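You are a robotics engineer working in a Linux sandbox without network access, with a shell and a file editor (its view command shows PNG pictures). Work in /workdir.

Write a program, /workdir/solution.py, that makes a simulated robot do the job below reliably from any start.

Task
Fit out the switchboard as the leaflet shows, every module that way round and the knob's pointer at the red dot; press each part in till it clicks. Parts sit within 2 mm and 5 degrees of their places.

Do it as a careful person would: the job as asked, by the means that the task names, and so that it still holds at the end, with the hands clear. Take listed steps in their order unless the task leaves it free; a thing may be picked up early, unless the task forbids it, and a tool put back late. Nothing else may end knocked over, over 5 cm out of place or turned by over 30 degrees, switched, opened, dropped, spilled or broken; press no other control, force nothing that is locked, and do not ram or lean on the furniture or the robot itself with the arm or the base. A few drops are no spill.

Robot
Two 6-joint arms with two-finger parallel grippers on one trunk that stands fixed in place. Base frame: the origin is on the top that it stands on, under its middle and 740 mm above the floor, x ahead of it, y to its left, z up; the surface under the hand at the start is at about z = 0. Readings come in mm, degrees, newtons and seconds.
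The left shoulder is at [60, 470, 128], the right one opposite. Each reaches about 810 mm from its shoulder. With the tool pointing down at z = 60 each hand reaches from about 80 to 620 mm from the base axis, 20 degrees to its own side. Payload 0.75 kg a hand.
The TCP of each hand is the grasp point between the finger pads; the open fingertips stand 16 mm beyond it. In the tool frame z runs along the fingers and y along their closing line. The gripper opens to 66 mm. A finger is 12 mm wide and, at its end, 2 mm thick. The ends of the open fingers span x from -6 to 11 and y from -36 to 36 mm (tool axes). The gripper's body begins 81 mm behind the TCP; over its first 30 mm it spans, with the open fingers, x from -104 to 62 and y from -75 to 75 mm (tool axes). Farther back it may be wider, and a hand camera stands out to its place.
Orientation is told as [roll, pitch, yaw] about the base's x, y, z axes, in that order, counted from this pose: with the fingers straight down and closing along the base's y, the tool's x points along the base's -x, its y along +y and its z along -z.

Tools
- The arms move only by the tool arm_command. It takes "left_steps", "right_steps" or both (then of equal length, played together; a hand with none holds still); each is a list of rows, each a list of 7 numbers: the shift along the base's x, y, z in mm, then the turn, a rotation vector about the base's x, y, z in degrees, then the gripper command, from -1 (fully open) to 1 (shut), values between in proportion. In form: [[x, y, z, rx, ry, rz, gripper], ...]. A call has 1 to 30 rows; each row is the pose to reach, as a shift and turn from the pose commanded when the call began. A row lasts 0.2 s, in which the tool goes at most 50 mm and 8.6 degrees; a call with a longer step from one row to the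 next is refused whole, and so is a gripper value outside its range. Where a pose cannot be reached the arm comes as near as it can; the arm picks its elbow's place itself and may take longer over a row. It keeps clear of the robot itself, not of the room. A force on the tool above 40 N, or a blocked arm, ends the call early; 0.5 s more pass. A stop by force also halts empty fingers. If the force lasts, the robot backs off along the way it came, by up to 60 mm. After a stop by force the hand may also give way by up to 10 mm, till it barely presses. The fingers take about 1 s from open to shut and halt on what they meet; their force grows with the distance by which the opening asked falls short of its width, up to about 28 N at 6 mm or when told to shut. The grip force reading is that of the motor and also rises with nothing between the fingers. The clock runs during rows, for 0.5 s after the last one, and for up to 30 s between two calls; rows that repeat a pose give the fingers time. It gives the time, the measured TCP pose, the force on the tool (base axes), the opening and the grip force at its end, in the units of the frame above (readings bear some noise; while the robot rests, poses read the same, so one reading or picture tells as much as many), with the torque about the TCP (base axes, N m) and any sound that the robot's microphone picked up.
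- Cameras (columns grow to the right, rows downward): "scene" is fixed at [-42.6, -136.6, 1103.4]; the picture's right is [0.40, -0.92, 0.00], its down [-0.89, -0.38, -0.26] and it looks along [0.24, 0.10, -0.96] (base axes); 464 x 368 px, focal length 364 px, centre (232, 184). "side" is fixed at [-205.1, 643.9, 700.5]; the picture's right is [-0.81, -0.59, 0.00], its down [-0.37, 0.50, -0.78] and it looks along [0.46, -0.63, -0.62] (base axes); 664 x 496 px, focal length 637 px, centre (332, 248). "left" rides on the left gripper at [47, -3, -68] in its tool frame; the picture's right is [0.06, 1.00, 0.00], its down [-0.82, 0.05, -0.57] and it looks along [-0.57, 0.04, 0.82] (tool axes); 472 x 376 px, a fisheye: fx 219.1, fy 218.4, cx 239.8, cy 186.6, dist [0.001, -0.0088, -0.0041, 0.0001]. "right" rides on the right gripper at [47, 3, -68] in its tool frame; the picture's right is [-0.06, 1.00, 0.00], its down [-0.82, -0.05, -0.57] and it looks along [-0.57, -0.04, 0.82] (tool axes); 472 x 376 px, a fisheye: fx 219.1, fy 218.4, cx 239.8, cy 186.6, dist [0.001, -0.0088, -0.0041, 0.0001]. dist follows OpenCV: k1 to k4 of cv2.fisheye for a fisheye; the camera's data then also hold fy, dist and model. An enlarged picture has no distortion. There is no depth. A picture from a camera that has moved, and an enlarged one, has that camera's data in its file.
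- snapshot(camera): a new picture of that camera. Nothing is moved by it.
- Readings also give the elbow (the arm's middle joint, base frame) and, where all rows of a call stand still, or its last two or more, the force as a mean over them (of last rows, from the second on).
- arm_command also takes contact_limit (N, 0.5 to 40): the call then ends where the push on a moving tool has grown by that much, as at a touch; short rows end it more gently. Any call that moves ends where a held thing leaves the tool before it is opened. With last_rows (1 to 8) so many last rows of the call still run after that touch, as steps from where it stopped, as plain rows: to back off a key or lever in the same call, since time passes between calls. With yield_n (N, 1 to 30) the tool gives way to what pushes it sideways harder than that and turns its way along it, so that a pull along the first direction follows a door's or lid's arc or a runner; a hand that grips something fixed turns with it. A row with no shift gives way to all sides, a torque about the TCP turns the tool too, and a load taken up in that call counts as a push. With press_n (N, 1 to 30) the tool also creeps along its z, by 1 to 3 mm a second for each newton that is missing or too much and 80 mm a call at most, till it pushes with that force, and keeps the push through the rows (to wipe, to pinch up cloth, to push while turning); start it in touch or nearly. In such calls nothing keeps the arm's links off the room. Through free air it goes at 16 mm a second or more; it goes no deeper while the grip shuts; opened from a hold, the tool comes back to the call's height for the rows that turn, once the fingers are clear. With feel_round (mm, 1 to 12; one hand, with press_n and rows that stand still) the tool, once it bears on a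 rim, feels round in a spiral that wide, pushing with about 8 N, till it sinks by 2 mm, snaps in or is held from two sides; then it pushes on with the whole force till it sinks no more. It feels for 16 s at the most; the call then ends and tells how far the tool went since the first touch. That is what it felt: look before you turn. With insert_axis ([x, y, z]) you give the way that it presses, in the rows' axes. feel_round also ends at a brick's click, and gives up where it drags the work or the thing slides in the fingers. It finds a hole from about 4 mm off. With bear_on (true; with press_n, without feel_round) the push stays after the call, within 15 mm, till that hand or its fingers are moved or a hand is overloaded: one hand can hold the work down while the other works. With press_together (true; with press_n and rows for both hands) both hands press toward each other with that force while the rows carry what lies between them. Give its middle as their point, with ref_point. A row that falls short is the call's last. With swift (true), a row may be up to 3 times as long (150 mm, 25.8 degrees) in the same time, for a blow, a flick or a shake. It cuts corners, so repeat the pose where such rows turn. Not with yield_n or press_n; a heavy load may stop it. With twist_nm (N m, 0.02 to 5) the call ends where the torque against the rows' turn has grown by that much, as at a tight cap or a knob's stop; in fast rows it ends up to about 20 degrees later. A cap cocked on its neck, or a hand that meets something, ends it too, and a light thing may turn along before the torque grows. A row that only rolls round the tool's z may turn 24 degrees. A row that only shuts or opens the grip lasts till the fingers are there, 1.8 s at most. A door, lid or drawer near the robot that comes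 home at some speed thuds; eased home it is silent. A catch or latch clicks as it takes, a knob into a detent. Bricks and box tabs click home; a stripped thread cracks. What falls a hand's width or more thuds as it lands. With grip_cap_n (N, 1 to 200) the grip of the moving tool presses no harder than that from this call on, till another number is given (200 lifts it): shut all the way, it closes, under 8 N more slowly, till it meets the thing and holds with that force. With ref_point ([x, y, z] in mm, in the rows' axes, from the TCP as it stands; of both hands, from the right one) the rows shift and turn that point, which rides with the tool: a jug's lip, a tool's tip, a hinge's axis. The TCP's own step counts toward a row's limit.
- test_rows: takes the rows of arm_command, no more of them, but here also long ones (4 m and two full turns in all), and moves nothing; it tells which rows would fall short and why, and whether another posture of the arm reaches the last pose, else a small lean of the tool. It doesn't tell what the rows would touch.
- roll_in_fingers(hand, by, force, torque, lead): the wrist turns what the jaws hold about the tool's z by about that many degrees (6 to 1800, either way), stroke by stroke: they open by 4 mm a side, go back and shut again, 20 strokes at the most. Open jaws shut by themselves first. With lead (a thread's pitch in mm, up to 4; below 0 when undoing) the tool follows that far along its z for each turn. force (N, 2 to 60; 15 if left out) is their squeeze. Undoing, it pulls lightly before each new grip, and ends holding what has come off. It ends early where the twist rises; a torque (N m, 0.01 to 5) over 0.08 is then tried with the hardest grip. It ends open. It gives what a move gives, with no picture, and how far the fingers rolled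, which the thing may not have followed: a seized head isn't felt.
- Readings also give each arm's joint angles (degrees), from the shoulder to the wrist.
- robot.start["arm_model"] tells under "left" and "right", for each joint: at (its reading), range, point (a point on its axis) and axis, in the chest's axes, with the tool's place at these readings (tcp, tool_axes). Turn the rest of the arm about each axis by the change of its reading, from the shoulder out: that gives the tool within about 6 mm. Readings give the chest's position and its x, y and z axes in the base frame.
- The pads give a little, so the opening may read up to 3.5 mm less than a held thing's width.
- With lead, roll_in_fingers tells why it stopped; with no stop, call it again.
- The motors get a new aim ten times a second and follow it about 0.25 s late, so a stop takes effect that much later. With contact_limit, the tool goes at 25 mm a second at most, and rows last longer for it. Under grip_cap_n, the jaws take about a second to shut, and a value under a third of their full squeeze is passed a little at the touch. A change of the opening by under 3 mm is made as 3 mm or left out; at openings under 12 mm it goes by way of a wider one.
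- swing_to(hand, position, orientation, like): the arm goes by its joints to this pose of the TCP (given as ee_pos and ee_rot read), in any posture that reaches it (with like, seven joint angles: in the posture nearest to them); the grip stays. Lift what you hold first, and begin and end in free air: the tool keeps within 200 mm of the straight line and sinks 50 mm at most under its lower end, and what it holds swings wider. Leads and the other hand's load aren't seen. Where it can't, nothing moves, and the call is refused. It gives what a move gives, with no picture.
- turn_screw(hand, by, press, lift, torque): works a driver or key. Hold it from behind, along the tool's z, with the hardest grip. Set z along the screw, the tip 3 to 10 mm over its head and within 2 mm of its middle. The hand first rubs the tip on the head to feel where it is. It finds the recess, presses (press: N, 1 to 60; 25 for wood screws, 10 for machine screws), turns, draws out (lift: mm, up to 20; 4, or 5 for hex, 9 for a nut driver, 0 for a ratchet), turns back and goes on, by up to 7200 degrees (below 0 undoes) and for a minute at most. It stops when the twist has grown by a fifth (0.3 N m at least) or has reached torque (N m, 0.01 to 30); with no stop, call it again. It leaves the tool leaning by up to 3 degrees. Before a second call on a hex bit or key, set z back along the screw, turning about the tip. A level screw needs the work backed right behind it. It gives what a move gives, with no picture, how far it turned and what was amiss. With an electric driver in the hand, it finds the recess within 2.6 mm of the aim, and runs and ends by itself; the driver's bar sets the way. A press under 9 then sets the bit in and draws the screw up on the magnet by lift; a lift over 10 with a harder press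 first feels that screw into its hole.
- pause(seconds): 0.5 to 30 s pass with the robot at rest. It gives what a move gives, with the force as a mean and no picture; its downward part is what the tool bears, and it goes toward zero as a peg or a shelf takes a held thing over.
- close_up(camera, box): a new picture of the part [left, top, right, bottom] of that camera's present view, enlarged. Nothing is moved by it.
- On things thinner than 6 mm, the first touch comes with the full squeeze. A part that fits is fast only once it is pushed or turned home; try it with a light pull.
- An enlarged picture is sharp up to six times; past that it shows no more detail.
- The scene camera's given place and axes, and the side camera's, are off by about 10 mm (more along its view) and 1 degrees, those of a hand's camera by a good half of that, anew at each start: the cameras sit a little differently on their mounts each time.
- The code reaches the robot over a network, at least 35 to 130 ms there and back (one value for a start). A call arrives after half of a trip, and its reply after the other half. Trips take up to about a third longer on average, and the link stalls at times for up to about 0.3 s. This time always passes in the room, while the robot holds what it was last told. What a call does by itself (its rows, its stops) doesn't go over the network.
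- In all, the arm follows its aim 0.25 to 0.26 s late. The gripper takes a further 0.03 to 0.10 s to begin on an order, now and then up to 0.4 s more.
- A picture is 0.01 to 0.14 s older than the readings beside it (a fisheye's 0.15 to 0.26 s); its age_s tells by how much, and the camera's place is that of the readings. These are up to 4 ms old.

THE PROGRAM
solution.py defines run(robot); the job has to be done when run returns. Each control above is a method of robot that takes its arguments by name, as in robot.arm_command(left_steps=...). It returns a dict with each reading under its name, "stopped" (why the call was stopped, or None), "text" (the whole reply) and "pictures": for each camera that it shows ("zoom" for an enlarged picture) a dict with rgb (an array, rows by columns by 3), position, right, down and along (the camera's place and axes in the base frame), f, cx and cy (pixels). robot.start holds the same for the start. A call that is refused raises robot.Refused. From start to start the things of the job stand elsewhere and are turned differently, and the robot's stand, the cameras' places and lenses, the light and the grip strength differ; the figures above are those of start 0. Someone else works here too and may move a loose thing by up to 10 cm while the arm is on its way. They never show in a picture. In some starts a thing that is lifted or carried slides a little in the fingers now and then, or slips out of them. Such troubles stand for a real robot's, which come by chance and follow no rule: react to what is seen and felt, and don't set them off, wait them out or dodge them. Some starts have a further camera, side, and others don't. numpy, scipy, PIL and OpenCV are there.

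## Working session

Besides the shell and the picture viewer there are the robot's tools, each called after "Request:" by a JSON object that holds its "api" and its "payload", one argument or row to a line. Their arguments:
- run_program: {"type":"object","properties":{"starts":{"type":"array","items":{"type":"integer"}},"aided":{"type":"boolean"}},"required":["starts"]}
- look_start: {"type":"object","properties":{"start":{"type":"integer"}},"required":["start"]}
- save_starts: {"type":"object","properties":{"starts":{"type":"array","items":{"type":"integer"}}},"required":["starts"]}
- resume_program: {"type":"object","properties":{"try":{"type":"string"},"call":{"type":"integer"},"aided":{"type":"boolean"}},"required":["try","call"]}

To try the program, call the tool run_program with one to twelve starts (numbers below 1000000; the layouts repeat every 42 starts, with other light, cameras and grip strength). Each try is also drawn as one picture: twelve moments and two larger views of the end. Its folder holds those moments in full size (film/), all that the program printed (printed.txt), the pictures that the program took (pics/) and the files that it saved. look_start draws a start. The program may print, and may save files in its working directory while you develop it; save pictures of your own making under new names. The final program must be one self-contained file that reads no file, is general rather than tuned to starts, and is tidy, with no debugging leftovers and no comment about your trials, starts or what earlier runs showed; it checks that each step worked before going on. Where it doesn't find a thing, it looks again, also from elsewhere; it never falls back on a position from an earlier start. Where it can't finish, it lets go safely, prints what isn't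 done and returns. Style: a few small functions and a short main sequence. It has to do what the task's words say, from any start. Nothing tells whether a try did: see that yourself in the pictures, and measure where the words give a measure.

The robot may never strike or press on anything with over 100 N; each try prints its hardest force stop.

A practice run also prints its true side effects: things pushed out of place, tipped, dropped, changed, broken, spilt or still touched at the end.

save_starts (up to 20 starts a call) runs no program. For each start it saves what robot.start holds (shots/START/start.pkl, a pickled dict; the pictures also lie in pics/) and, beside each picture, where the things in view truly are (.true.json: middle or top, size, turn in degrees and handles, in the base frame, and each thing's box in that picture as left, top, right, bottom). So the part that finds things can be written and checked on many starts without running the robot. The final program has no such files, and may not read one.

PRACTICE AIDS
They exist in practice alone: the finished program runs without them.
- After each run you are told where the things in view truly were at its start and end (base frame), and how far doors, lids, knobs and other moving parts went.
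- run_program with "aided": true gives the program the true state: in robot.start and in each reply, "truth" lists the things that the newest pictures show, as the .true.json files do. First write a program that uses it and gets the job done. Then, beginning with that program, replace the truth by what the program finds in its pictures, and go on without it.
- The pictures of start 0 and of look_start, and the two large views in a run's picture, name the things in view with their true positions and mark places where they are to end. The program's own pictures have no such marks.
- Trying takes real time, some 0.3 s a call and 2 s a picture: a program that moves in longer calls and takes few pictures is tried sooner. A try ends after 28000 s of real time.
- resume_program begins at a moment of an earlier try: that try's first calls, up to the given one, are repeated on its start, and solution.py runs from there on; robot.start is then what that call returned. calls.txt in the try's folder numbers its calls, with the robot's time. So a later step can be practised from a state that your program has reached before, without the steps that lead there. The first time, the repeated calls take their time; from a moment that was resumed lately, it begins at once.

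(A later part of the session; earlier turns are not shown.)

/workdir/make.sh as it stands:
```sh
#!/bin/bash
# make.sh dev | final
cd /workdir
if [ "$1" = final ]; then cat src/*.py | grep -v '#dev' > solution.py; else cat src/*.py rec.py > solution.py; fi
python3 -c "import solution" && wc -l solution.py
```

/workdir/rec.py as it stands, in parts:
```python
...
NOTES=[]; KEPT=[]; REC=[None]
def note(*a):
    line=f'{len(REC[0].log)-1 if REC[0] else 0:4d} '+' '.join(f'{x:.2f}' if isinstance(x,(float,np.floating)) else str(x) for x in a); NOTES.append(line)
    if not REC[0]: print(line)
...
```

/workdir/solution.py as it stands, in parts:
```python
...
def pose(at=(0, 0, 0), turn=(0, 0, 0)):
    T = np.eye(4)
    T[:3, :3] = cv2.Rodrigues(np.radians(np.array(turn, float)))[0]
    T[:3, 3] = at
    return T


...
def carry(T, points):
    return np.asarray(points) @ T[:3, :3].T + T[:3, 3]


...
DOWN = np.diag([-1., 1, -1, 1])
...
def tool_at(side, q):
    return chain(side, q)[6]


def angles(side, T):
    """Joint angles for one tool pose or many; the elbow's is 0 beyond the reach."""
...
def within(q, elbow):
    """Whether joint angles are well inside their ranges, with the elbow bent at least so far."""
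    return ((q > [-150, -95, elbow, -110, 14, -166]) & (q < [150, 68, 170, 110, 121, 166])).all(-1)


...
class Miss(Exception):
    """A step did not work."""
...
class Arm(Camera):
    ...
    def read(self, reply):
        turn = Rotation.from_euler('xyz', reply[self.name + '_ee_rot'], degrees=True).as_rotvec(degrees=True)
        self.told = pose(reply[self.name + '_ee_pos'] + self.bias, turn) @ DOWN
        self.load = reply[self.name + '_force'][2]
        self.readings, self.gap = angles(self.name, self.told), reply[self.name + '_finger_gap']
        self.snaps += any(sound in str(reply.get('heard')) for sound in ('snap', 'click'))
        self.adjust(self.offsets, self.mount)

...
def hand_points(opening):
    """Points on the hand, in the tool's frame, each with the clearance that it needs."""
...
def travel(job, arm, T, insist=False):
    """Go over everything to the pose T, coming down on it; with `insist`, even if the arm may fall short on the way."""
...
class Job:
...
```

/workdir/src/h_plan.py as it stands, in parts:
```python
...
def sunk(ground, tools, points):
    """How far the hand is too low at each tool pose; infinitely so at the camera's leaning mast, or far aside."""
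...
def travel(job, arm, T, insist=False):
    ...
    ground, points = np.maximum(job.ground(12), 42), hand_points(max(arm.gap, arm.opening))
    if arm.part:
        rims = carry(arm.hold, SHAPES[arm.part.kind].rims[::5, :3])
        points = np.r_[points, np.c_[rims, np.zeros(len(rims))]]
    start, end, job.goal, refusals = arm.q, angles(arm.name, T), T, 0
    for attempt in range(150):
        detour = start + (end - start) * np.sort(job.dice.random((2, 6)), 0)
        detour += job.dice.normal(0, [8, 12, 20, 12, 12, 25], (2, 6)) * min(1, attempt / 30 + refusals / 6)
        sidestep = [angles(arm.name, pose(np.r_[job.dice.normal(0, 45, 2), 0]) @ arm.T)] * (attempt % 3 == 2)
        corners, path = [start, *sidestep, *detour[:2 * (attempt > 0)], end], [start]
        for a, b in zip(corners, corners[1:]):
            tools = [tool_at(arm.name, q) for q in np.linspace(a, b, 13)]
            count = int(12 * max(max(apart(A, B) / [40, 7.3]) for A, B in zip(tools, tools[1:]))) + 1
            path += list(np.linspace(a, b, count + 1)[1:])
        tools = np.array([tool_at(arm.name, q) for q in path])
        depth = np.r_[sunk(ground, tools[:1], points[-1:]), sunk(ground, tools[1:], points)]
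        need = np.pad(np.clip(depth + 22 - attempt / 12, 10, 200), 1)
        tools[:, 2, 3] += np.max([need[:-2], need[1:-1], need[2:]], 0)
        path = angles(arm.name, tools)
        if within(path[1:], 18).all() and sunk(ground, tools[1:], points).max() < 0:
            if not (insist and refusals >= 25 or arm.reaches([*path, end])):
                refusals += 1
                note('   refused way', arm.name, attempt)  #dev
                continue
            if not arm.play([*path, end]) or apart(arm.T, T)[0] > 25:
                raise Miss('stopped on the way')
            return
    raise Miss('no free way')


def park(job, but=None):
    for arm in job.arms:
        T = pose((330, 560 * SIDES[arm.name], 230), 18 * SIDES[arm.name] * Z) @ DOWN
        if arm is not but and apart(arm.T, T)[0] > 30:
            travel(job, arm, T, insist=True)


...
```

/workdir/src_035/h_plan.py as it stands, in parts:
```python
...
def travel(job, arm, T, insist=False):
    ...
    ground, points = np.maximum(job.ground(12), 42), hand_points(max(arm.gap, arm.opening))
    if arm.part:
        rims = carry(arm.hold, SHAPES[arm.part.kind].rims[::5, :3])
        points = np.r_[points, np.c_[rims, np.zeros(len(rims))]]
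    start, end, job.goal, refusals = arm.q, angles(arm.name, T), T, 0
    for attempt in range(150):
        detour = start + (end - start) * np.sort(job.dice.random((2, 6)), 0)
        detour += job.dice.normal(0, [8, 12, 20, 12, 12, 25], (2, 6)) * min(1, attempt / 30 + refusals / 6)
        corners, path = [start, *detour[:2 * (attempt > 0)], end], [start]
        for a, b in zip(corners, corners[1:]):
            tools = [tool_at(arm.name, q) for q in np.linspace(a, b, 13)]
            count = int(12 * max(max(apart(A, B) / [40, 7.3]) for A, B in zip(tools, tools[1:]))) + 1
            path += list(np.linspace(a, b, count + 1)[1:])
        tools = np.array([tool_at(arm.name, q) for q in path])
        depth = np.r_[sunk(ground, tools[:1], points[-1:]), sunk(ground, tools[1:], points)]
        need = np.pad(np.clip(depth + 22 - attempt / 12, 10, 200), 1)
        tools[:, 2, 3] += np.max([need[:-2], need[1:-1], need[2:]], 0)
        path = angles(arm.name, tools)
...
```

```bash
cd /workdir && cat src/j_handle.py
```

```text
# ---------------------------------------------------------------- handling a part

def inspect(job, arm, part):
    """Make sure of a part and its neighbours in the hand's newest picture."""
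    kind, T, share = identify(job, arm, part)
    note('  inspect', kind, round(float(share), 2), step(part.T, T))  #dev
    keep(what='inspect', kind=kind, T=T, share=share, cam=arm.wide.T, tool=arm.T, gap=arm.gap, side=arm.name)  #dev
    if share < 0.55:
        job.forget(part)
        raise Miss('it is not where it was')
    part.kind, part.T, part.sure, wanted = kind, T, True, part.kind
    job.parts = [p for p in job.parts if p is part or norm(p.middle - part.middle) > 15]
    look_round(job, arm, part.middle, 60, part)
    if kind != wanted or part not in job.parts:
        raise Miss('it is another part')


def approach(job, part, place):
    """Hover over a part so that it can be taken; gives the first move of its route."""
    looker = None
    for count in range(12):
        try:
            arm, grasp, width, stop = route(job, part, job.box @ place, by_ends=len(job.failed) > 2)
        except Miss:
            looker = None if looker else visit(job, part.middle)
            if not looker:
                raise
        else:
            T = part.T @ grasp
            arm.grip(opening_for(width))
            if arm is looker and (apart(arm.T, raised(T, HOVER)) < [25, 12]).all():
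                if arm.reaches(arm.straight(T)):
                    return arm, grasp, width, stop
                note('   refused grasp')  #dev
                job.failed += [T, T]
                continue
            job.failed += [job.goal] * (count > 2)
            park(job, arm)
            travel(job, arm, raised(T, HOVER))
            arm.look()
            looker = arm
        inspect(job, looker, part)
    raise Miss('no way to take it')


def descend(arm, T, height):
    """Bring the open hand down to the pose T, the last stretch with care; once more if it ends beside it."""
    aim = T
    for tolerance in (2.4, 2.8, 3.5):
        arm.line(raised(aim, height + 6))
        arm.line(raised(aim, height))
        if not arm.line(aim, contact_limit=18):
            raise Miss('the hand met something on the way down')
        note('  down', step(T, arm.T))  #dev
        if apart(arm.T, T)[0] < tolerance:
            return
        aim = pose(np.clip(0.6 * step(arm.T, T)[:3], -2, 2)) @ aim
    raise Miss('the hand does not get down to it')


def take(job, part, place):
    """Pick a part up; gives the arm and, if it can't go straight to its place, where to stand it."""
    part.tries += 1
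    arm, grasp, width, stop = approach(job, part, place)
    T = job.goal = part.T @ grasp
    top = carry(part.T, part.shape.corners)[:, 2].max() - carry(T, 16 * Z)[2]
    descend(arm, T, min(HOVER - 14, top + 4))
    arm.grip(0)
    note('  gap', arm.gap, width)  #dev
    if abs(arm.gap + 1 - width) > 3.5:
        arm.grip(opening_for(width))
        raise Miss('it is not gripped well')
    arm.part, arm.hold, arm.width, part.tries = part, inv(arm.T) @ part.T, arm.gap, 0
    job.parts.remove(part)
    job.bare |= np.uint8(norm(GRID - part.T[:2, 3]) < 45 * (part.kind != 'frame'))
    arm.lift(HOVER)
    if arm.has_lost():
        raise Miss('it has slipped out')
    return arm, stop


def check_hold(job, arm):
    """See how the part sits in the fingers; False if that can't be made out."""
    shape, spread = arm.part.shape, (3, 3, 3, 1, 1, 5) if arm.part.kind == 'knob' else (3, 3, 3, 5, 5, 5)
    if arm.has_lost():
        raise Miss('it has slipped out')
    view, was, others = arm.look(), arm.T @ arm.hold, job.in_view(arm.part)
    if arm.part.kind != 'frame':
        view = arm.zoom(carry(was, shape.corners), 8)
    T, share = lock([view], shape, was, others, spread, 0.75, 5, (14, 8, 5, 3, 3))
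    if share < 0.6:
        note('  poor hold', share)  #dev
        slid, better = lock([view], shape, was, others, (10, 10, 10, 25, 25, 25), 0.75, 25)
        T, share = (slid, better) if better > share + 0.05 else (T, share)
    note('  hold', round(float(share), 2), step(arm.hold, inv(arm.T) @ T))  #dev
    keep(what='hold', kind=arm.part.kind, T=T, share=share, cam=arm.wide.T, tool=arm.T, gap=arm.gap, side=arm.name)  #dev
    if share < 0.4:
        return False
    arm.hold, arm.part.T = inv(arm.T) @ T, T
    if (apart(was, T) > [10, 12]).any():
        raise Miss('it has slid in the fingers')
    return True


def check_box(job, arm):
    """Find the box in the hand's newest picture."""
    others = arm.fingers() + [(p.shape, p.T) for p in job.parts + [arm.part] if p]
    box, share = lock([arm.wide], job.board, job.box, others, (3, 3, 3, 1, 1, 1), 0.8, 5, (8, 5, 3, 3))
    note('  box', round(float(share), 2), step(job.box, box))  #dev
    keep(what='box', T=box, share=share, cam=arm.wide.T, tool=arm.T, gap=arm.gap, side=arm.name)  #dev
    if share < 0.55:
        raise Miss('the box is not where it was')
    job.box = levelled(box)
    return box


def let_go(job, arm):
    arm.part.T = arm.T @ arm.hold
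    job.parts.append(arm.part)
    job.last, arm.part = arm.part, None
    arm.grip(opening_for(arm.width + 1))


def put_down(job, arm, T):
    """Stand the part on the table."""
    travel(job, arm, raised(T @ inv(arm.hold), HOVER))
    check_hold(job, arm)
    tool = T @ inv(arm.hold)
    look_round(job, arm, T[:3, 3], 50)
    if job.ground(6)[cells(carry(T, arm.part.shape.rims[:, :3]))].any() or not arm.reaches(arm.straight(tool)):
        raise Miss('the spot will not do')
    arm.line(raised(tool, HOVER - 8))
    if arm.line(raised(tool, 4), contact_limit=20):
        arm.line(raised(tool, -2))
    elif arm.T[2, 3] > tool[2, 3] + 14:
        raise Miss('the spot is taken')
    note('  put', step(tool, arm.T), arm.reply[arm.name + '_force'])  #dev
    let_go(job, arm)
    job.last.T = grounded(job.last.kind, T)
    arm.lift(HOVER)


def line_up(job, arm, place, entry):
    """Bring the part by sight to just over its place; gives the pose of that place."""
    foot = arm.part.shape.corners * [1, 1, 0]
    for k, gap in enumerate((16, 10, 6, 4, 2.5, *(12, 7, 4, 2.5) * 3)):
        if not check_hold(job, arm):
            raise Miss('it is not seen in the hand')
        goal = check_box(job, arm) @ place
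        off = carry(inv(goal) @ arm.part.T, foot) - foot
        aside, askew = norm(off[:, :2]).max(), abs(step(goal, arm.part.T)[5])
        note('  off', step(SAME, inv(goal) @ arm.part.T), aside.round(2))  #dev
        if off[:, 2].max() < entry + 8 and aside < 0.6 + 0.12 * max(k, 3) and askew < 2:
            return goal
        height = gap if gap >= 12 else min(gap, off[:, 2].min() - entry - 1)
        arm.line(raised(goal @ inv(arm.hold), entry + height))
    raise Miss('it is not lined up')


def insert(job, arm, place):
    """Lower the part into its place until it is guided there; gives the pose of that place."""
    entry = dict(knob=11.4, frame=9.5).get(arm.part.kind, BODY)
    travel(job, arm, raised(job.box @ place @ inv(arm.hold), HOVER))
    for _ in range(3):
        goal = line_up(job, arm, place, entry)
        tool = goal @ inv(arm.hold)
        height = arm.T[2, 3] - tool[2, 3]
        for push in (0, 2, 2):
            arm.line(raised(tool, max(min(height, entry) - 7, entry - 15, 0)), push=push)
            note('  in', step(SAME, inv(goal) @ arm.T @ arm.hold), arm.reply[arm.name + '_force'], arm.snaps)  #dev
            before, height = height, arm.T[2, 3] - tool[2, 3]
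            if height < max(entry - 9, 2.5) or height > before - 1.5:
                break
        if height < entry - 5:
            return goal
        arm.line(raised(tool, entry + 22))
    raise Miss('it does not go in')


def bear_down(arm, tool, snaps, most):
    """Push down toward a tool pose, harder and harder, until something snaps."""
    for push in range(4, 62, 4):
        free = arm.line(raised(tool, max(-1, arm.T[2, 3] - tool[2, 3] - 4)), push=push)
        note('  press', push, step(tool, arm.T)[[0, 1, 2, 5]], arm.reply[arm.name + '_force'], arm.snaps - snaps)  #dev
        if arm.snaps > snaps or arm.load > most or not free or arm.T[2, 3] < tool[2, 3] - 4:
            return


def press(arm, kind, spot, snaps, most):
    """Press on a part with the fingertips."""
    opening, top = dict(regulator=(20, FACE), knob=(0, 17), frame=(51.5, 8)).get(kind, (0, FACE + 1))
    slant = np.degrees(np.arcsin(np.clip((inv(spot) @ arm.T)[0, 2], -1, 1)))
    facing = min((spot @ turned(Y, -slant) @ turned(Z, a) @ DOWN for a in (0, 180)), key=lambda T: apart(T, arm.T)[1])
    tool = (arm.T if kind == 'knob' else facing).copy()
    tool[:3, 3] = carry(spot, top * Z) - 16 * tool[:3, 2]
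    arm.lift(max(1, tool[2, 3] + 26 - arm.T[2, 3]))
    arm.grip(opening)
    for height in (18, 12):
        arm.line(raised(tool, height))
    bear_down(arm, tool, snaps, most)


def misplaced(job, arm, part, place):
    """Draw the hand back; how far its camera sees a part from its place, in mm and degrees."""
    arm.lift(30)
    arm.grip(66)
    view, shape, share = arm.look(), part.shape, 0
    with suppress(Miss):
        box = check_box(job, arm)
        goal, others = box @ place, arm.fingers() + [(job.board, box)]
        if part.kind != 'frame':
            view = arm.zoom(carry(goal, shape.corners), 8)
        T, share = lock([view], shape, goal, others, (2, 2, 5, 4, 4, 4), 0.75, 6, (14, 8, 5, 3, 3))
        note('  seated', round(float(share), 2), step(SAME, inv(goal) @ T))  #dev
        keep(what='seated', kind=part.kind, T=T, goal=goal, share=share, cam=arm.wide.T, tool=arm.T, gap=arm.gap, side=arm.name)  #dev
    if share < 0.4:
        return np.full(2, np.inf)
    part.T = job.box @ inv(box) @ T
    return apart(goal, T)


def press_home(job, arm, place):
    """Put the held part in and press on its middle, then on its ends, until it snaps."""
    part, snaps = arm.part, arm.snaps
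    goal = insert(job, arm, place)
    if part.kind == 'knob':  # it spins freely, so it is pushed on while the fingers still hold it
        bear_down(arm, goal @ inv(arm.hold), snaps, 34)
        arm.line(arm.T)
    let_go(job, arm)
    aside = dict(frame=70 * X, knob=0 * X, regulator=0 * X).get(part.kind, 12 * Y)
    for shift, most in ((0, 34), (1, 34), (-1, 34), (0, 45)):
        if arm.snaps == snaps:
            press(arm, part.kind, goal @ pose(shift * aside), snaps, most)
        off = misplaced(job, arm, part, place)
        if arm.snaps > snaps or (off > 12).any():
            break
        goal = job.box @ place
    if arm.snaps == snaps and (off > [2, 5]).any():
        raise Miss('it is not in its place')
    if arm.snaps == snaps or off[0] > 5:
        print('Not sure that it is home:', part.kind)
    note('FITTED', part.kind, arm.snaps - snaps, arm.reply['time'])  #dev


def set_pointer(job, arm, knob, place):
    """Turn the fitted knob until its pointer is seen at the red dot."""
    for _ in range(4):
        goal = job.box @ place
        twist = step(goal, knob.T)[5]
        if abs(twist) < 2:
            return
        note('  pointer', twist)  #dev
        arm.grip(opening_for(arm.width))
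        with suppress(Miss):
            descend(arm, goal @ inv(arm.hold), 18)
            arm.grip(0)
            arm.line(goal @ turned(Z, -twist - 0.6 * np.sign(twist)) @ inv(goal) @ arm.T)
        arm.grip(opening_for(arm.width))
        knob.T = goal
        misplaced(job, arm, knob, place)
    print('Not sure that the pointer is at the red dot')


def mount(job, arm, place):
    """Fit the held part; from then on it belongs to the board."""
    part = arm.part
    press_home(job, arm, place)
    if part.kind == 'knob':
        set_pointer(job, arm, part, place)
    job.parts.remove(part)
    job.board = Shape(*job.board.pieces, *[p.moved(place) for p in part.shape.pieces])


# ---------------------------------------------------------------- the job

def choose(job, kind):
    """The part to take next: any on the box, else the least tried, the last put down, the one on that side."""
    for part in [p for p in job.parts if p.tries > 1 and not p.sure]:
        job.forget(part)
    if not any(p.kind == kind for p in job.parts):
        search(job, kind)
    places = [(job.box @ place)[1, 3] for other, place in job.todo if other == kind]
    side = np.mean(places) - places[0]
    return min((p for p in job.parts if p.kind == kind),
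               key=lambda p: (p.middle[2] < 32, p.tries // 2, p is not job.last, p.middle[1] * side))


def empty_hands(job):
    for arm in job.arms:
        if arm.part:
            put_down(job, arm, any_stop(job, arm))


def advance(job):
    """Make one move toward having the next part at its place; True once it is there."""
    kind, place = job.todo[0]
    empty_hands(job)
    arm, stop = take(job, choose(job, kind), place)
    if stop is None:
        mount(job, arm, place)
    else:
        put_down(job, arm, stop)
    return stop is None


def get_clear(job):
    """Lift the hands out of the work and park them."""
    for arm in job.arms:
        if arm.part:
            arm.grip(0)
        if arm.has_lost():
            arm.part = None
            arm.grip(66)
        if arm.T[2, 3] < 120:
            arm.lift(40)
    park(job)


def look_anew(job):
    get_clear(job)
    refind_box(job)
    if len(job.failed) % 6 == 0:
        job.parts = []
    survey(job)
    survey_box(job, job.todo[0][0])


def set_up(job):
    get_clear(job)
    find_box(job)
    calibrate(job)
    survey(job)
    return True


def finish(job):
    get_clear(job)
    empty_hands(job)
    park(job)
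    return True


def persist(job, move, mend=None):
    """Make the move until it tells that it is through, mending things after each miss; False if it never does."""
    job.failed, missed = [], False
    for _ in range(25):
        try:
            if missed and mend:
                mend(job)
            missed = False
            if move(job):
                return True
        except (Miss, ValueError, cv2.error, job.robot.Refused):
            note('MISS', sys.exc_info()[1], '' if sys.exc_info()[0] is Miss else traceback.format_exc())  #dev
            job.failed.append(job.goal)
            missed = True
    return False


def run(robot):
    job = Job(robot)
    if persist(job, set_up):
        while job.todo and persist(job, advance, look_anew):
            job.todo.pop(0)
    persist(job, finish)
    if job.todo:
        print('Not done:', ', '.join(kind for kind, _ in job.todo))
```

```bash
cd /workdir && cat > exp14.py <<'EOF'


def _probe(robot):
    robot.start = dict(robot.start, pictures={c: robot.snapshot(camera=c)['pictures'][c] for c in ('left', 'right', 'scene')})
    job = Job(robot)
    job.box, job.leaflet = pose((189, -34, 40), -85.5 * Z), pose((520, 0, 0))
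    arm = job.arms[0]
    print('T', arm.T.round(2), 'q', arm.q, 'aimed', arm.aimed)
    pts = carry(arm.T, hand_points(66)[:, :3])
    m = np.hypot(pts[:, 0] - 13 + 0.43 * np.maximum(pts[:, 2] - 77, 0), pts[:, 1])
    print('mast dist', m.min(), pts[m.argmin()], hand_points(66)[m.argmin()])
    texts = []
    def reaches(path):
        aims, _ = arm.aims(path)
        way = [tool_at(arm.name, q) for q in aims[np.linspace(0, len(aims) - 1, min(31, len(aims))).astype(int)]]
        rows = arm.rows(way)
        t = robot.test_rows(**rows)['text']
        if len(texts) < 5:
            print(len(path), np.array(rows['left_steps'])[:4, :6].round(0).tolist(), t[:500])
        texts.append(t)
        if len(texts) > 5: raise Miss('enough')
        return False
    arm.reaches = reaches
    T = pose((330, 560, 230), 18 * Z) @ DOWN
    try:
        travel(job, arm, T)
    except Miss as e:
        print(e, len(texts))
    for d in ([0, 100, 0], [70, 70, 0], [100, 0, 0], [0, 0, 100], [0, 60, 60], [50, 100, 0], [0, 200, 0]):
        rows = [[*(np.array(d) * k / 5).tolist(), 0, 0, 0, -1] for k in range(1, 6)]
        print(d, robot.test_rows(left_steps=rows)['text'][:200], within(angles('left', pose(d) @ arm.T), 18), angles('left', pose(d) @ arm.T))
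_run = _probe
EOF
cat src/*.py rec.py exp14.py > solution.py; ls runs | tail -8; ls runs/035_start168 | head; tail -12 runs/035_start168/calls.txt | cut -c1-250; sed -n '1132,1143p' runs/035_start168/calls.txt | cut -c1-300
```

```text
035_start231
035_start232
035_start233
035_start242
036_start168
036_start211
037_start168
038_start168
calls.txt
film
film.png
pics
printed.txt
solution.py
2326 1423.9 s test_rows
2327 1424.0 s test_rows
2328 1424.0 s test_rows
2329 1424.1 s test_rows
2330 1424.2 s test_rows
2331 1424.3 s test_rows
2332 1424.4 s test_rows
2333 1424.5 s test_rows
2334 1424.6 s test_rows
2335 1424.7 s test_rows
2336 1424.8 s test_rows
2337 1425.6 s arm_command
1132 1269.4 s close_up
1133 1272.9 s close_up
1134 1276.9 s close_up
1135 1280.9 s test_rows
1136 1281.0 s test_rows
1137 1281.1 s test_rows
1138 1281.2 s test_rows
1139 1281.2 s test_rows
1140 1287.8 s arm_command
1141 1292.4 s arm_command
1142 1292.6 s test_rows
1143 1292.7 s test_rows
```

Request:
{"api": "resume_program", "payload": {
  "try": "035_start168",
  "call": 1141,
  "aided": true
}}

```text
start 168: the program ran to its end; ended at 1293 s after 16 calls; force stops 0; side effects: none; picture: runs/039_start168/film.png
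truly, at the start (base frame, mm): switch box middle [201.0, -34.0, 20.0], turned -85.0 degrees; light switch module middle [118.0, -209.0, 15.0], turned -59.0 degrees; light switch module middle [351.0, 18.0, 15.0], turned -84.0 degrees; light switch module middle [134.0, 293.0, 10.0], turned 96.0 degrees; bell push module middle [242.0, -316.0, 10.0], turned -103.0 degrees; light switch module middle [-60.0, 76.0, 10.0], turned -67.0 degrees; light switch module middle [158.0, -288.0, 10.0], turned 132.0 degrees; fan regulator module middle [253.0, 279.0, 20.0], turned 45.0 degrees; fuse module middle [-49.0, -135.0, 15.0], turned -58.0 degrees; power switch module middle [239.0, 169.0, 10.0], turned 12.0 degrees; socket module middle [235.0, -227.0, 15.0], turned -85.0 degrees; power switch module middle [168.0, -383.0, 15.0], turned -72.0 degrees; socket module middle [165.0, 138.0, 15.0], turned -94.0 degrees; regulator knob middle [60.0, -323.0, 9.0], turned -46.0 degrees; cover frame middle [380.0, 260.0, 9.0], turned -81.0 degrees; cover frame middle [367.0, -331.0, 12.0], turned -104.0 degrees
truly, at the end (base frame, mm): switch box middle [201.0, -34.0, 20.0], turned -85.0 degrees; light switch module middle [234.0, -43.0, 35.0], turned -85.0 degrees; light switch module middle [230.0, 2.0, 35.0], turned -85.0 degrees; light switch module middle [227.0, 47.0, 35.0], turned -86.0 degrees; bell push module middle [232.0, -20.0, 35.0], turned -85.0 degrees; light switch module middle [228.0, 25.0, 35.0], turned -86.0 degrees; light switch module middle [235.0, -65.0, 35.0], turned -86.0 degrees; fan regulator module middle [238.0, -99.0, 40.0], turned -85.0 degrees; fuse module middle [-49.0, -135.0, 15.0], turned -58.0 degrees; power switch module middle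 [144.0, -5.0, 35.0], turned -85.0 degrees; socket module middle [152.0, -105.0, 35.0], turned -85.0 degrees; power switch module middle [150.0, -72.0, 35.0], turned -85.0 degrees; socket module middle [147.0, -38.0, 35.0], turned -85.0 degrees; regulator knob middle [60.0, -323.0, 9.0], turned -46.0 degrees; cover frame middle [380.0, 260.0, 9.0], turned -81.0 degrees; cover frame middle [367.0, -331.0, 12.0], turned -104.0 degrees
  -0.76  -0.1   86.9 ]
 [  0.     0.13  -0.99 283.19]
 [  0.     0.     0.     1.  ]] q [-106.17    4.71   73.94    6.43   97.16   34.67] aimed [-106.17    3.72   73.54    6.47   97.14   34.67]
mast dist 18.719270363467654 [-105.57   12.68  384.77] [-107.   20. -100.    8.]
24 [[-0.0, -2.0, 6.0, 1.0, -0.0, -0.0], [39.0, 1.0, 12.0, -0.0, 1.0, 7.0], [76.0, 2.0, 10.0, -0.0, 1.0, 14.0], [113.0, 7.0, 7.0, -0.0, 1.0, 22.0]] left hand would fall short: row 1 (row 1: the arm would meet the robot's body; short by 7.0 mm and 1.0 degrees; another posture of the arm reaches the last pose)
25 [[-0.0, -2.0, 6.0, 1.0, -0.0, -0.0], [36.0, 9.0, 15.0, -1.0, -0.0, 7.0], [69.0, 19.0, 15.0, -1.0, -0.0, 14.0], [99.0, 32.0, 16.0, -1.0, -1.0, 21.0]] left hand would fall short: row 1 (row 1: the arm would meet the robot's body; short by 7.0 mm and 1.0 degrees; another posture of the arm reaches the last pose)
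28 [[-0.0, -2.0, 6.0, 1.0, -0.0, -0.0], [38.0, -6.0, 18.0, -2.0, 1.0, 7.0], [76.0, -9.0, 19.0, -2.0, 2.0, 14.0], [114.0, -8.0, 19.0, -2.0, 2.0, 20.0]] left hand would fall short: row 1 (row 1: the arm would meet the robot's body; short by 7.0 mm and 1.0 degrees; another posture of the arm reaches the last pose)
34 [[-0.0, -2.0, 6.0, 1.0, -0.0, -0.0], [38.0, -6.0, -6.0, 3.0, -1.0, 4.0], [75.0, -7.0, -14.0, 4.0, -2.0, 9.0], [112.0, -4.0, -22.0, 6.0, -3.0, 13.0]] left hand would fall short: row 1, 2, 3, 4 (row 1: the arm would meet the robot's body; short by 7.0 mm and 1.0 degrees; another posture of the arm reaches the last pose)
38 [[-0.0, -2.0, 6.0, 1.0, -0.0, -0.0], [21.0, 25.0, 15.0, -0.0, 0.0, -0.0], [55.0, 73.0, 9.0, -0.0, -0.0, -0.0], [89.0, 66.0, 27.0, -4.0, -0.0, 7.0]] left hand would fall short: row 1 (row 1: the arm would meet the robot's body; short by 7.0 mm and 1.0 degrees; another posture of the arm reaches the last pose)
enough 6
[0, 100, 0] every row is in reach True [-111.81  -13.62   94.5     6.79   95.58   28.87]
[70, 70, 0] every row is in reach True [-96.86 -11.41  92.34   5.64  93.93  43.58]
[100, 0, 0] every row is in reach True [-90.83   1.67  77.77   5.07  94.86  49.66]
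[0, 0, 100] every row is in reach False [-106.17   15.68   37.36    7.58  122.59   37.97]
[0, 60, 60] every row is in reach True [-109.15   -3.36   71.82    6.91  107.62   32.97]
[50, 100, 0] every row is in reach True [-101.86  -16.32   97.02    6.07   94.66   38.68]
[0, 200, 0] every row is in reach True [-122.83  -30.11  107.84    7.41  100.05   18.41]
real 4 cpu 0 fitted 0 misses 0
```

```bash
cd /workdir && python3 - <<'EOF'
p='src/h_plan.py'
s=open(p).read()
s=s.replace("""        sidestep = [angles(arm.name, pose(np.r_[job.dice.normal(0, 45, 2), 0]) @ arm.T)] * (attempt % 3 == 2)
        corners, path = [start, *sidestep, *detour[:2 * (attempt > 0)], end], [start]
""","""        corners, path = [start, *detour[:2 * (attempt > 0)], end], [start]
""")
s=s.replace("""        if within(path[1:], 18).all() and sunk(ground, tools[1:], points).max() < 0:
""","""        if within(path[1:], 18).all() and sunk(ground, tools[1:], points).max() < 0:
            if refusals % 2 and depth[1:3].max() < -30:  # the robot's own body may be in the way of the first lift
                path = path[1:]
""")
open(p,'w').write(s)
EOF
cat > exp15.py <<'EOF'


def _probe(robot):
    robot.start = dict(robot.start, pictures={c: robot.snapshot(camera=c)['pictures'][c] for c in ('left', 'right', 'scene')})
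    job = Job(robot)
    job.box, job.leaflet = pose((189, -34, 40), -85.5 * Z), pose((520, 0, 0))
    arm = job.arms[0]
    play = arm.play
    T = pose((330, 560, 230), 18 * Z) @ DOWN
    arm.play = lambda path: note('would play', len(path)) or False
    for seed in range(8):
        job.dice, n = np.random.default_rng(seed), len(NOTES)
        try:
            travel(job, arm, T)
        except Miss as e:
            print(seed, e, 'refusals', sum('refused' in x for x in NOTES[n:]))
    arm.play = play
    park(job)
    print(arm.T[:3, 3], arm.reply['text'][:300])
_run = _probe
EOF
cat src/*.py rec.py exp15.py > solution.py; sed -n 160,195p src/h_plan.py
```

```text
    raise Miss('no room to stand it')


def travel(job, arm, T, insist=False):
    """Go over everything to the pose T, coming down on it; with `insist`, even if the arm may fall short on the way."""
    ground, points = np.maximum(job.ground(12), 42), hand_points(max(arm.gap, arm.opening))
    if arm.part:
        rims = carry(arm.hold, SHAPES[arm.part.kind].rims[::5, :3])
        points = np.r_[points, np.c_[rims, np.zeros(len(rims))]]
    start, end, job.goal, refusals = arm.q, angles(arm.name, T), T, 0
    for attempt in range(150):
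        detour = start + (end - start) * np.sort(job.dice.random((2, 6)), 0)
        detour += job.dice.normal(0, [8, 12, 20, 12, 12, 25], (2, 6)) * min(1, attempt / 30 + refusals / 6)
        corners, path = [start, *detour[:2 * (attempt > 0)], end], [start]
        for a, b in zip(corners, corners[1:]):
            tools = [tool_at(arm.name, q) for q in np.linspace(a, b, 13)]
            count = int(12 * max(max(apart(A, B) / [40, 7.3]) for A, B in zip(tools, tools[1:]))) + 1
            path += list(np.linspace(a, b, count + 1)[1:])
        tools = np.array([tool_at(arm.name, q) for q in path])
        depth = np.r_[sunk(ground, tools[:1], points[-1:]), sunk(ground, tools[1:], points)]
        need = np.pad(np.clip(depth + 22 - attempt / 12, 10, 200), 1)
        tools[:, 2, 3] += np.max([need[:-2], need[1:-1], need[2:]], 0)
        path = angles(arm.name, tools)
        if within(path[1:], 18).all() and sunk(ground, tools[1:], points).max() < 0:
            if refusals % 2 and depth[1:3].max() < -30:  # the robot's own body may be in the way of the first lift
                path = path[1:]
            if not (insist and refusals >= 25 or arm.reaches([*path, end])):
                refusals += 1
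                note('   refused way', arm.name, attempt)  #dev
                continue
            if not arm.play([*path, end]) or apart(arm.T, T)[0] > 25:
                raise Miss('stopped on the way')
            return
    raise Miss('no free way')
```

Request:
{"api": "resume_program", "payload": {
  "try": "035_start168",
  "call": 1141,
  "aided": true
}}

```text
start 168: the program ran to its end; ended at 1303 s after 31 calls; force stops 0; side effects: none; picture: runs/040_start168/film.png
truly, at the start (base frame, mm): switch box middle [201.0, -34.0, 20.0], turned -85.0 degrees; light switch module middle [118.0, -209.0, 15.0], turned -59.0 degrees; light switch module middle [351.0, 18.0, 15.0], turned -84.0 degrees; light switch module middle [134.0, 293.0, 10.0], turned 96.0 degrees; bell push module middle [242.0, -316.0, 10.0], turned -103.0 degrees; light switch module middle [-60.0, 76.0, 10.0], turned -67.0 degrees; light switch module middle [158.0, -288.0, 10.0], turned 132.0 degrees; fan regulator module middle [253.0, 279.0, 20.0], turned 45.0 degrees; fuse module middle [-49.0, -135.0, 15.0], turned -58.0 degrees; power switch module middle [239.0, 169.0, 10.0], turned 12.0 degrees; socket module middle [235.0, -227.0, 15.0], turned -85.0 degrees; power switch module middle [168.0, -383.0, 15.0], turned -72.0 degrees; socket module middle [165.0, 138.0, 15.0], turned -94.0 degrees; regulator knob middle [60.0, -323.0, 9.0], turned -46.0 degrees; cover frame middle [380.0, 260.0, 9.0], turned -81.0 degrees; cover frame middle [367.0, -331.0, 12.0], turned -104.0 degrees
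truly, at the end (base frame, mm): switch box middle [201.0, -34.0, 20.0], turned -85.0 degrees; light switch module middle [234.0, -43.0, 35.0], turned -85.0 degrees; light switch module middle [230.0, 2.0, 35.0], turned -85.0 degrees; light switch module middle [227.0, 47.0, 35.0], turned -86.0 degrees; bell push module middle [232.0, -20.0, 35.0], turned -85.0 degrees; light switch module middle [228.0, 25.0, 35.0], turned -86.0 degrees; light switch module middle [235.0, -65.0, 35.0], turned -86.0 degrees; fan regulator module middle [238.0, -99.0, 40.0], turned -85.0 degrees; fuse module middle [-49.0, -135.0, 15.0], turned -58.0 degrees; power switch module middle [144.0, -5.0, 35.0], turned -85.0 degrees; socket module middle [152.0, -105.0, 35.0], turned -85.0 degrees; power switch module middle [150.0, -72.0, 35.0], turned -85.0 degrees; socket module middle [147.0, -38.0, 35.0], turned -85.0 degrees; regulator knob middle [60.0, -323.0, 9.0], turned -46.0 degrees; cover frame middle [380.0, 260.0, 9.0], turned -81.0 degrees; cover frame middle [367.0, -331.0, 12.0], turned -104.0 degrees
0 stopped on the way refusals 1
1 stopped on the way refusals 3
2 stopped on the way refusals 1
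3 stopped on the way refusals 1
4 stopped on the way refusals 1
5 stopped on the way refusals 5
6 stopped on the way refusals 1
7 stopped on the way refusals 1
[330.73 563.7  235.79] time: 1302.6
left_ee_pos: [331.1, 563.5, 235.6]
left_ee_rot: [0.5, -0.8, 18.2]
left_force: [5.7, 1.8, 4.4]
left_wrist_torque: [-0.13, 0.16, 0.0]
left_finger_gap: 65.5
left_gripper_force: 0.1
left_joint angles: [-18.7, -14.3, 0.0, 103.9, -0.5, 89.6, -0.5]
left_elbow: [45.1, 465.0, 433.0]
right_ee_pos
real 12 cpu 1 fitted 0 misses 0
```

```bash
cd /workdir && ./make.sh final && awk 'length>120' solution.py | wc -l; grep -nE 'note\(|keep\(|#dev|truth|open\(' solution.py; python3 -m pyflakes solution.py 2>&1 | head; cp solution.py final_041.py; rm -rf src_041; cp -r src src_041
```

```text
1616 solution.py
0
python3.13: No module named pyflakes
```

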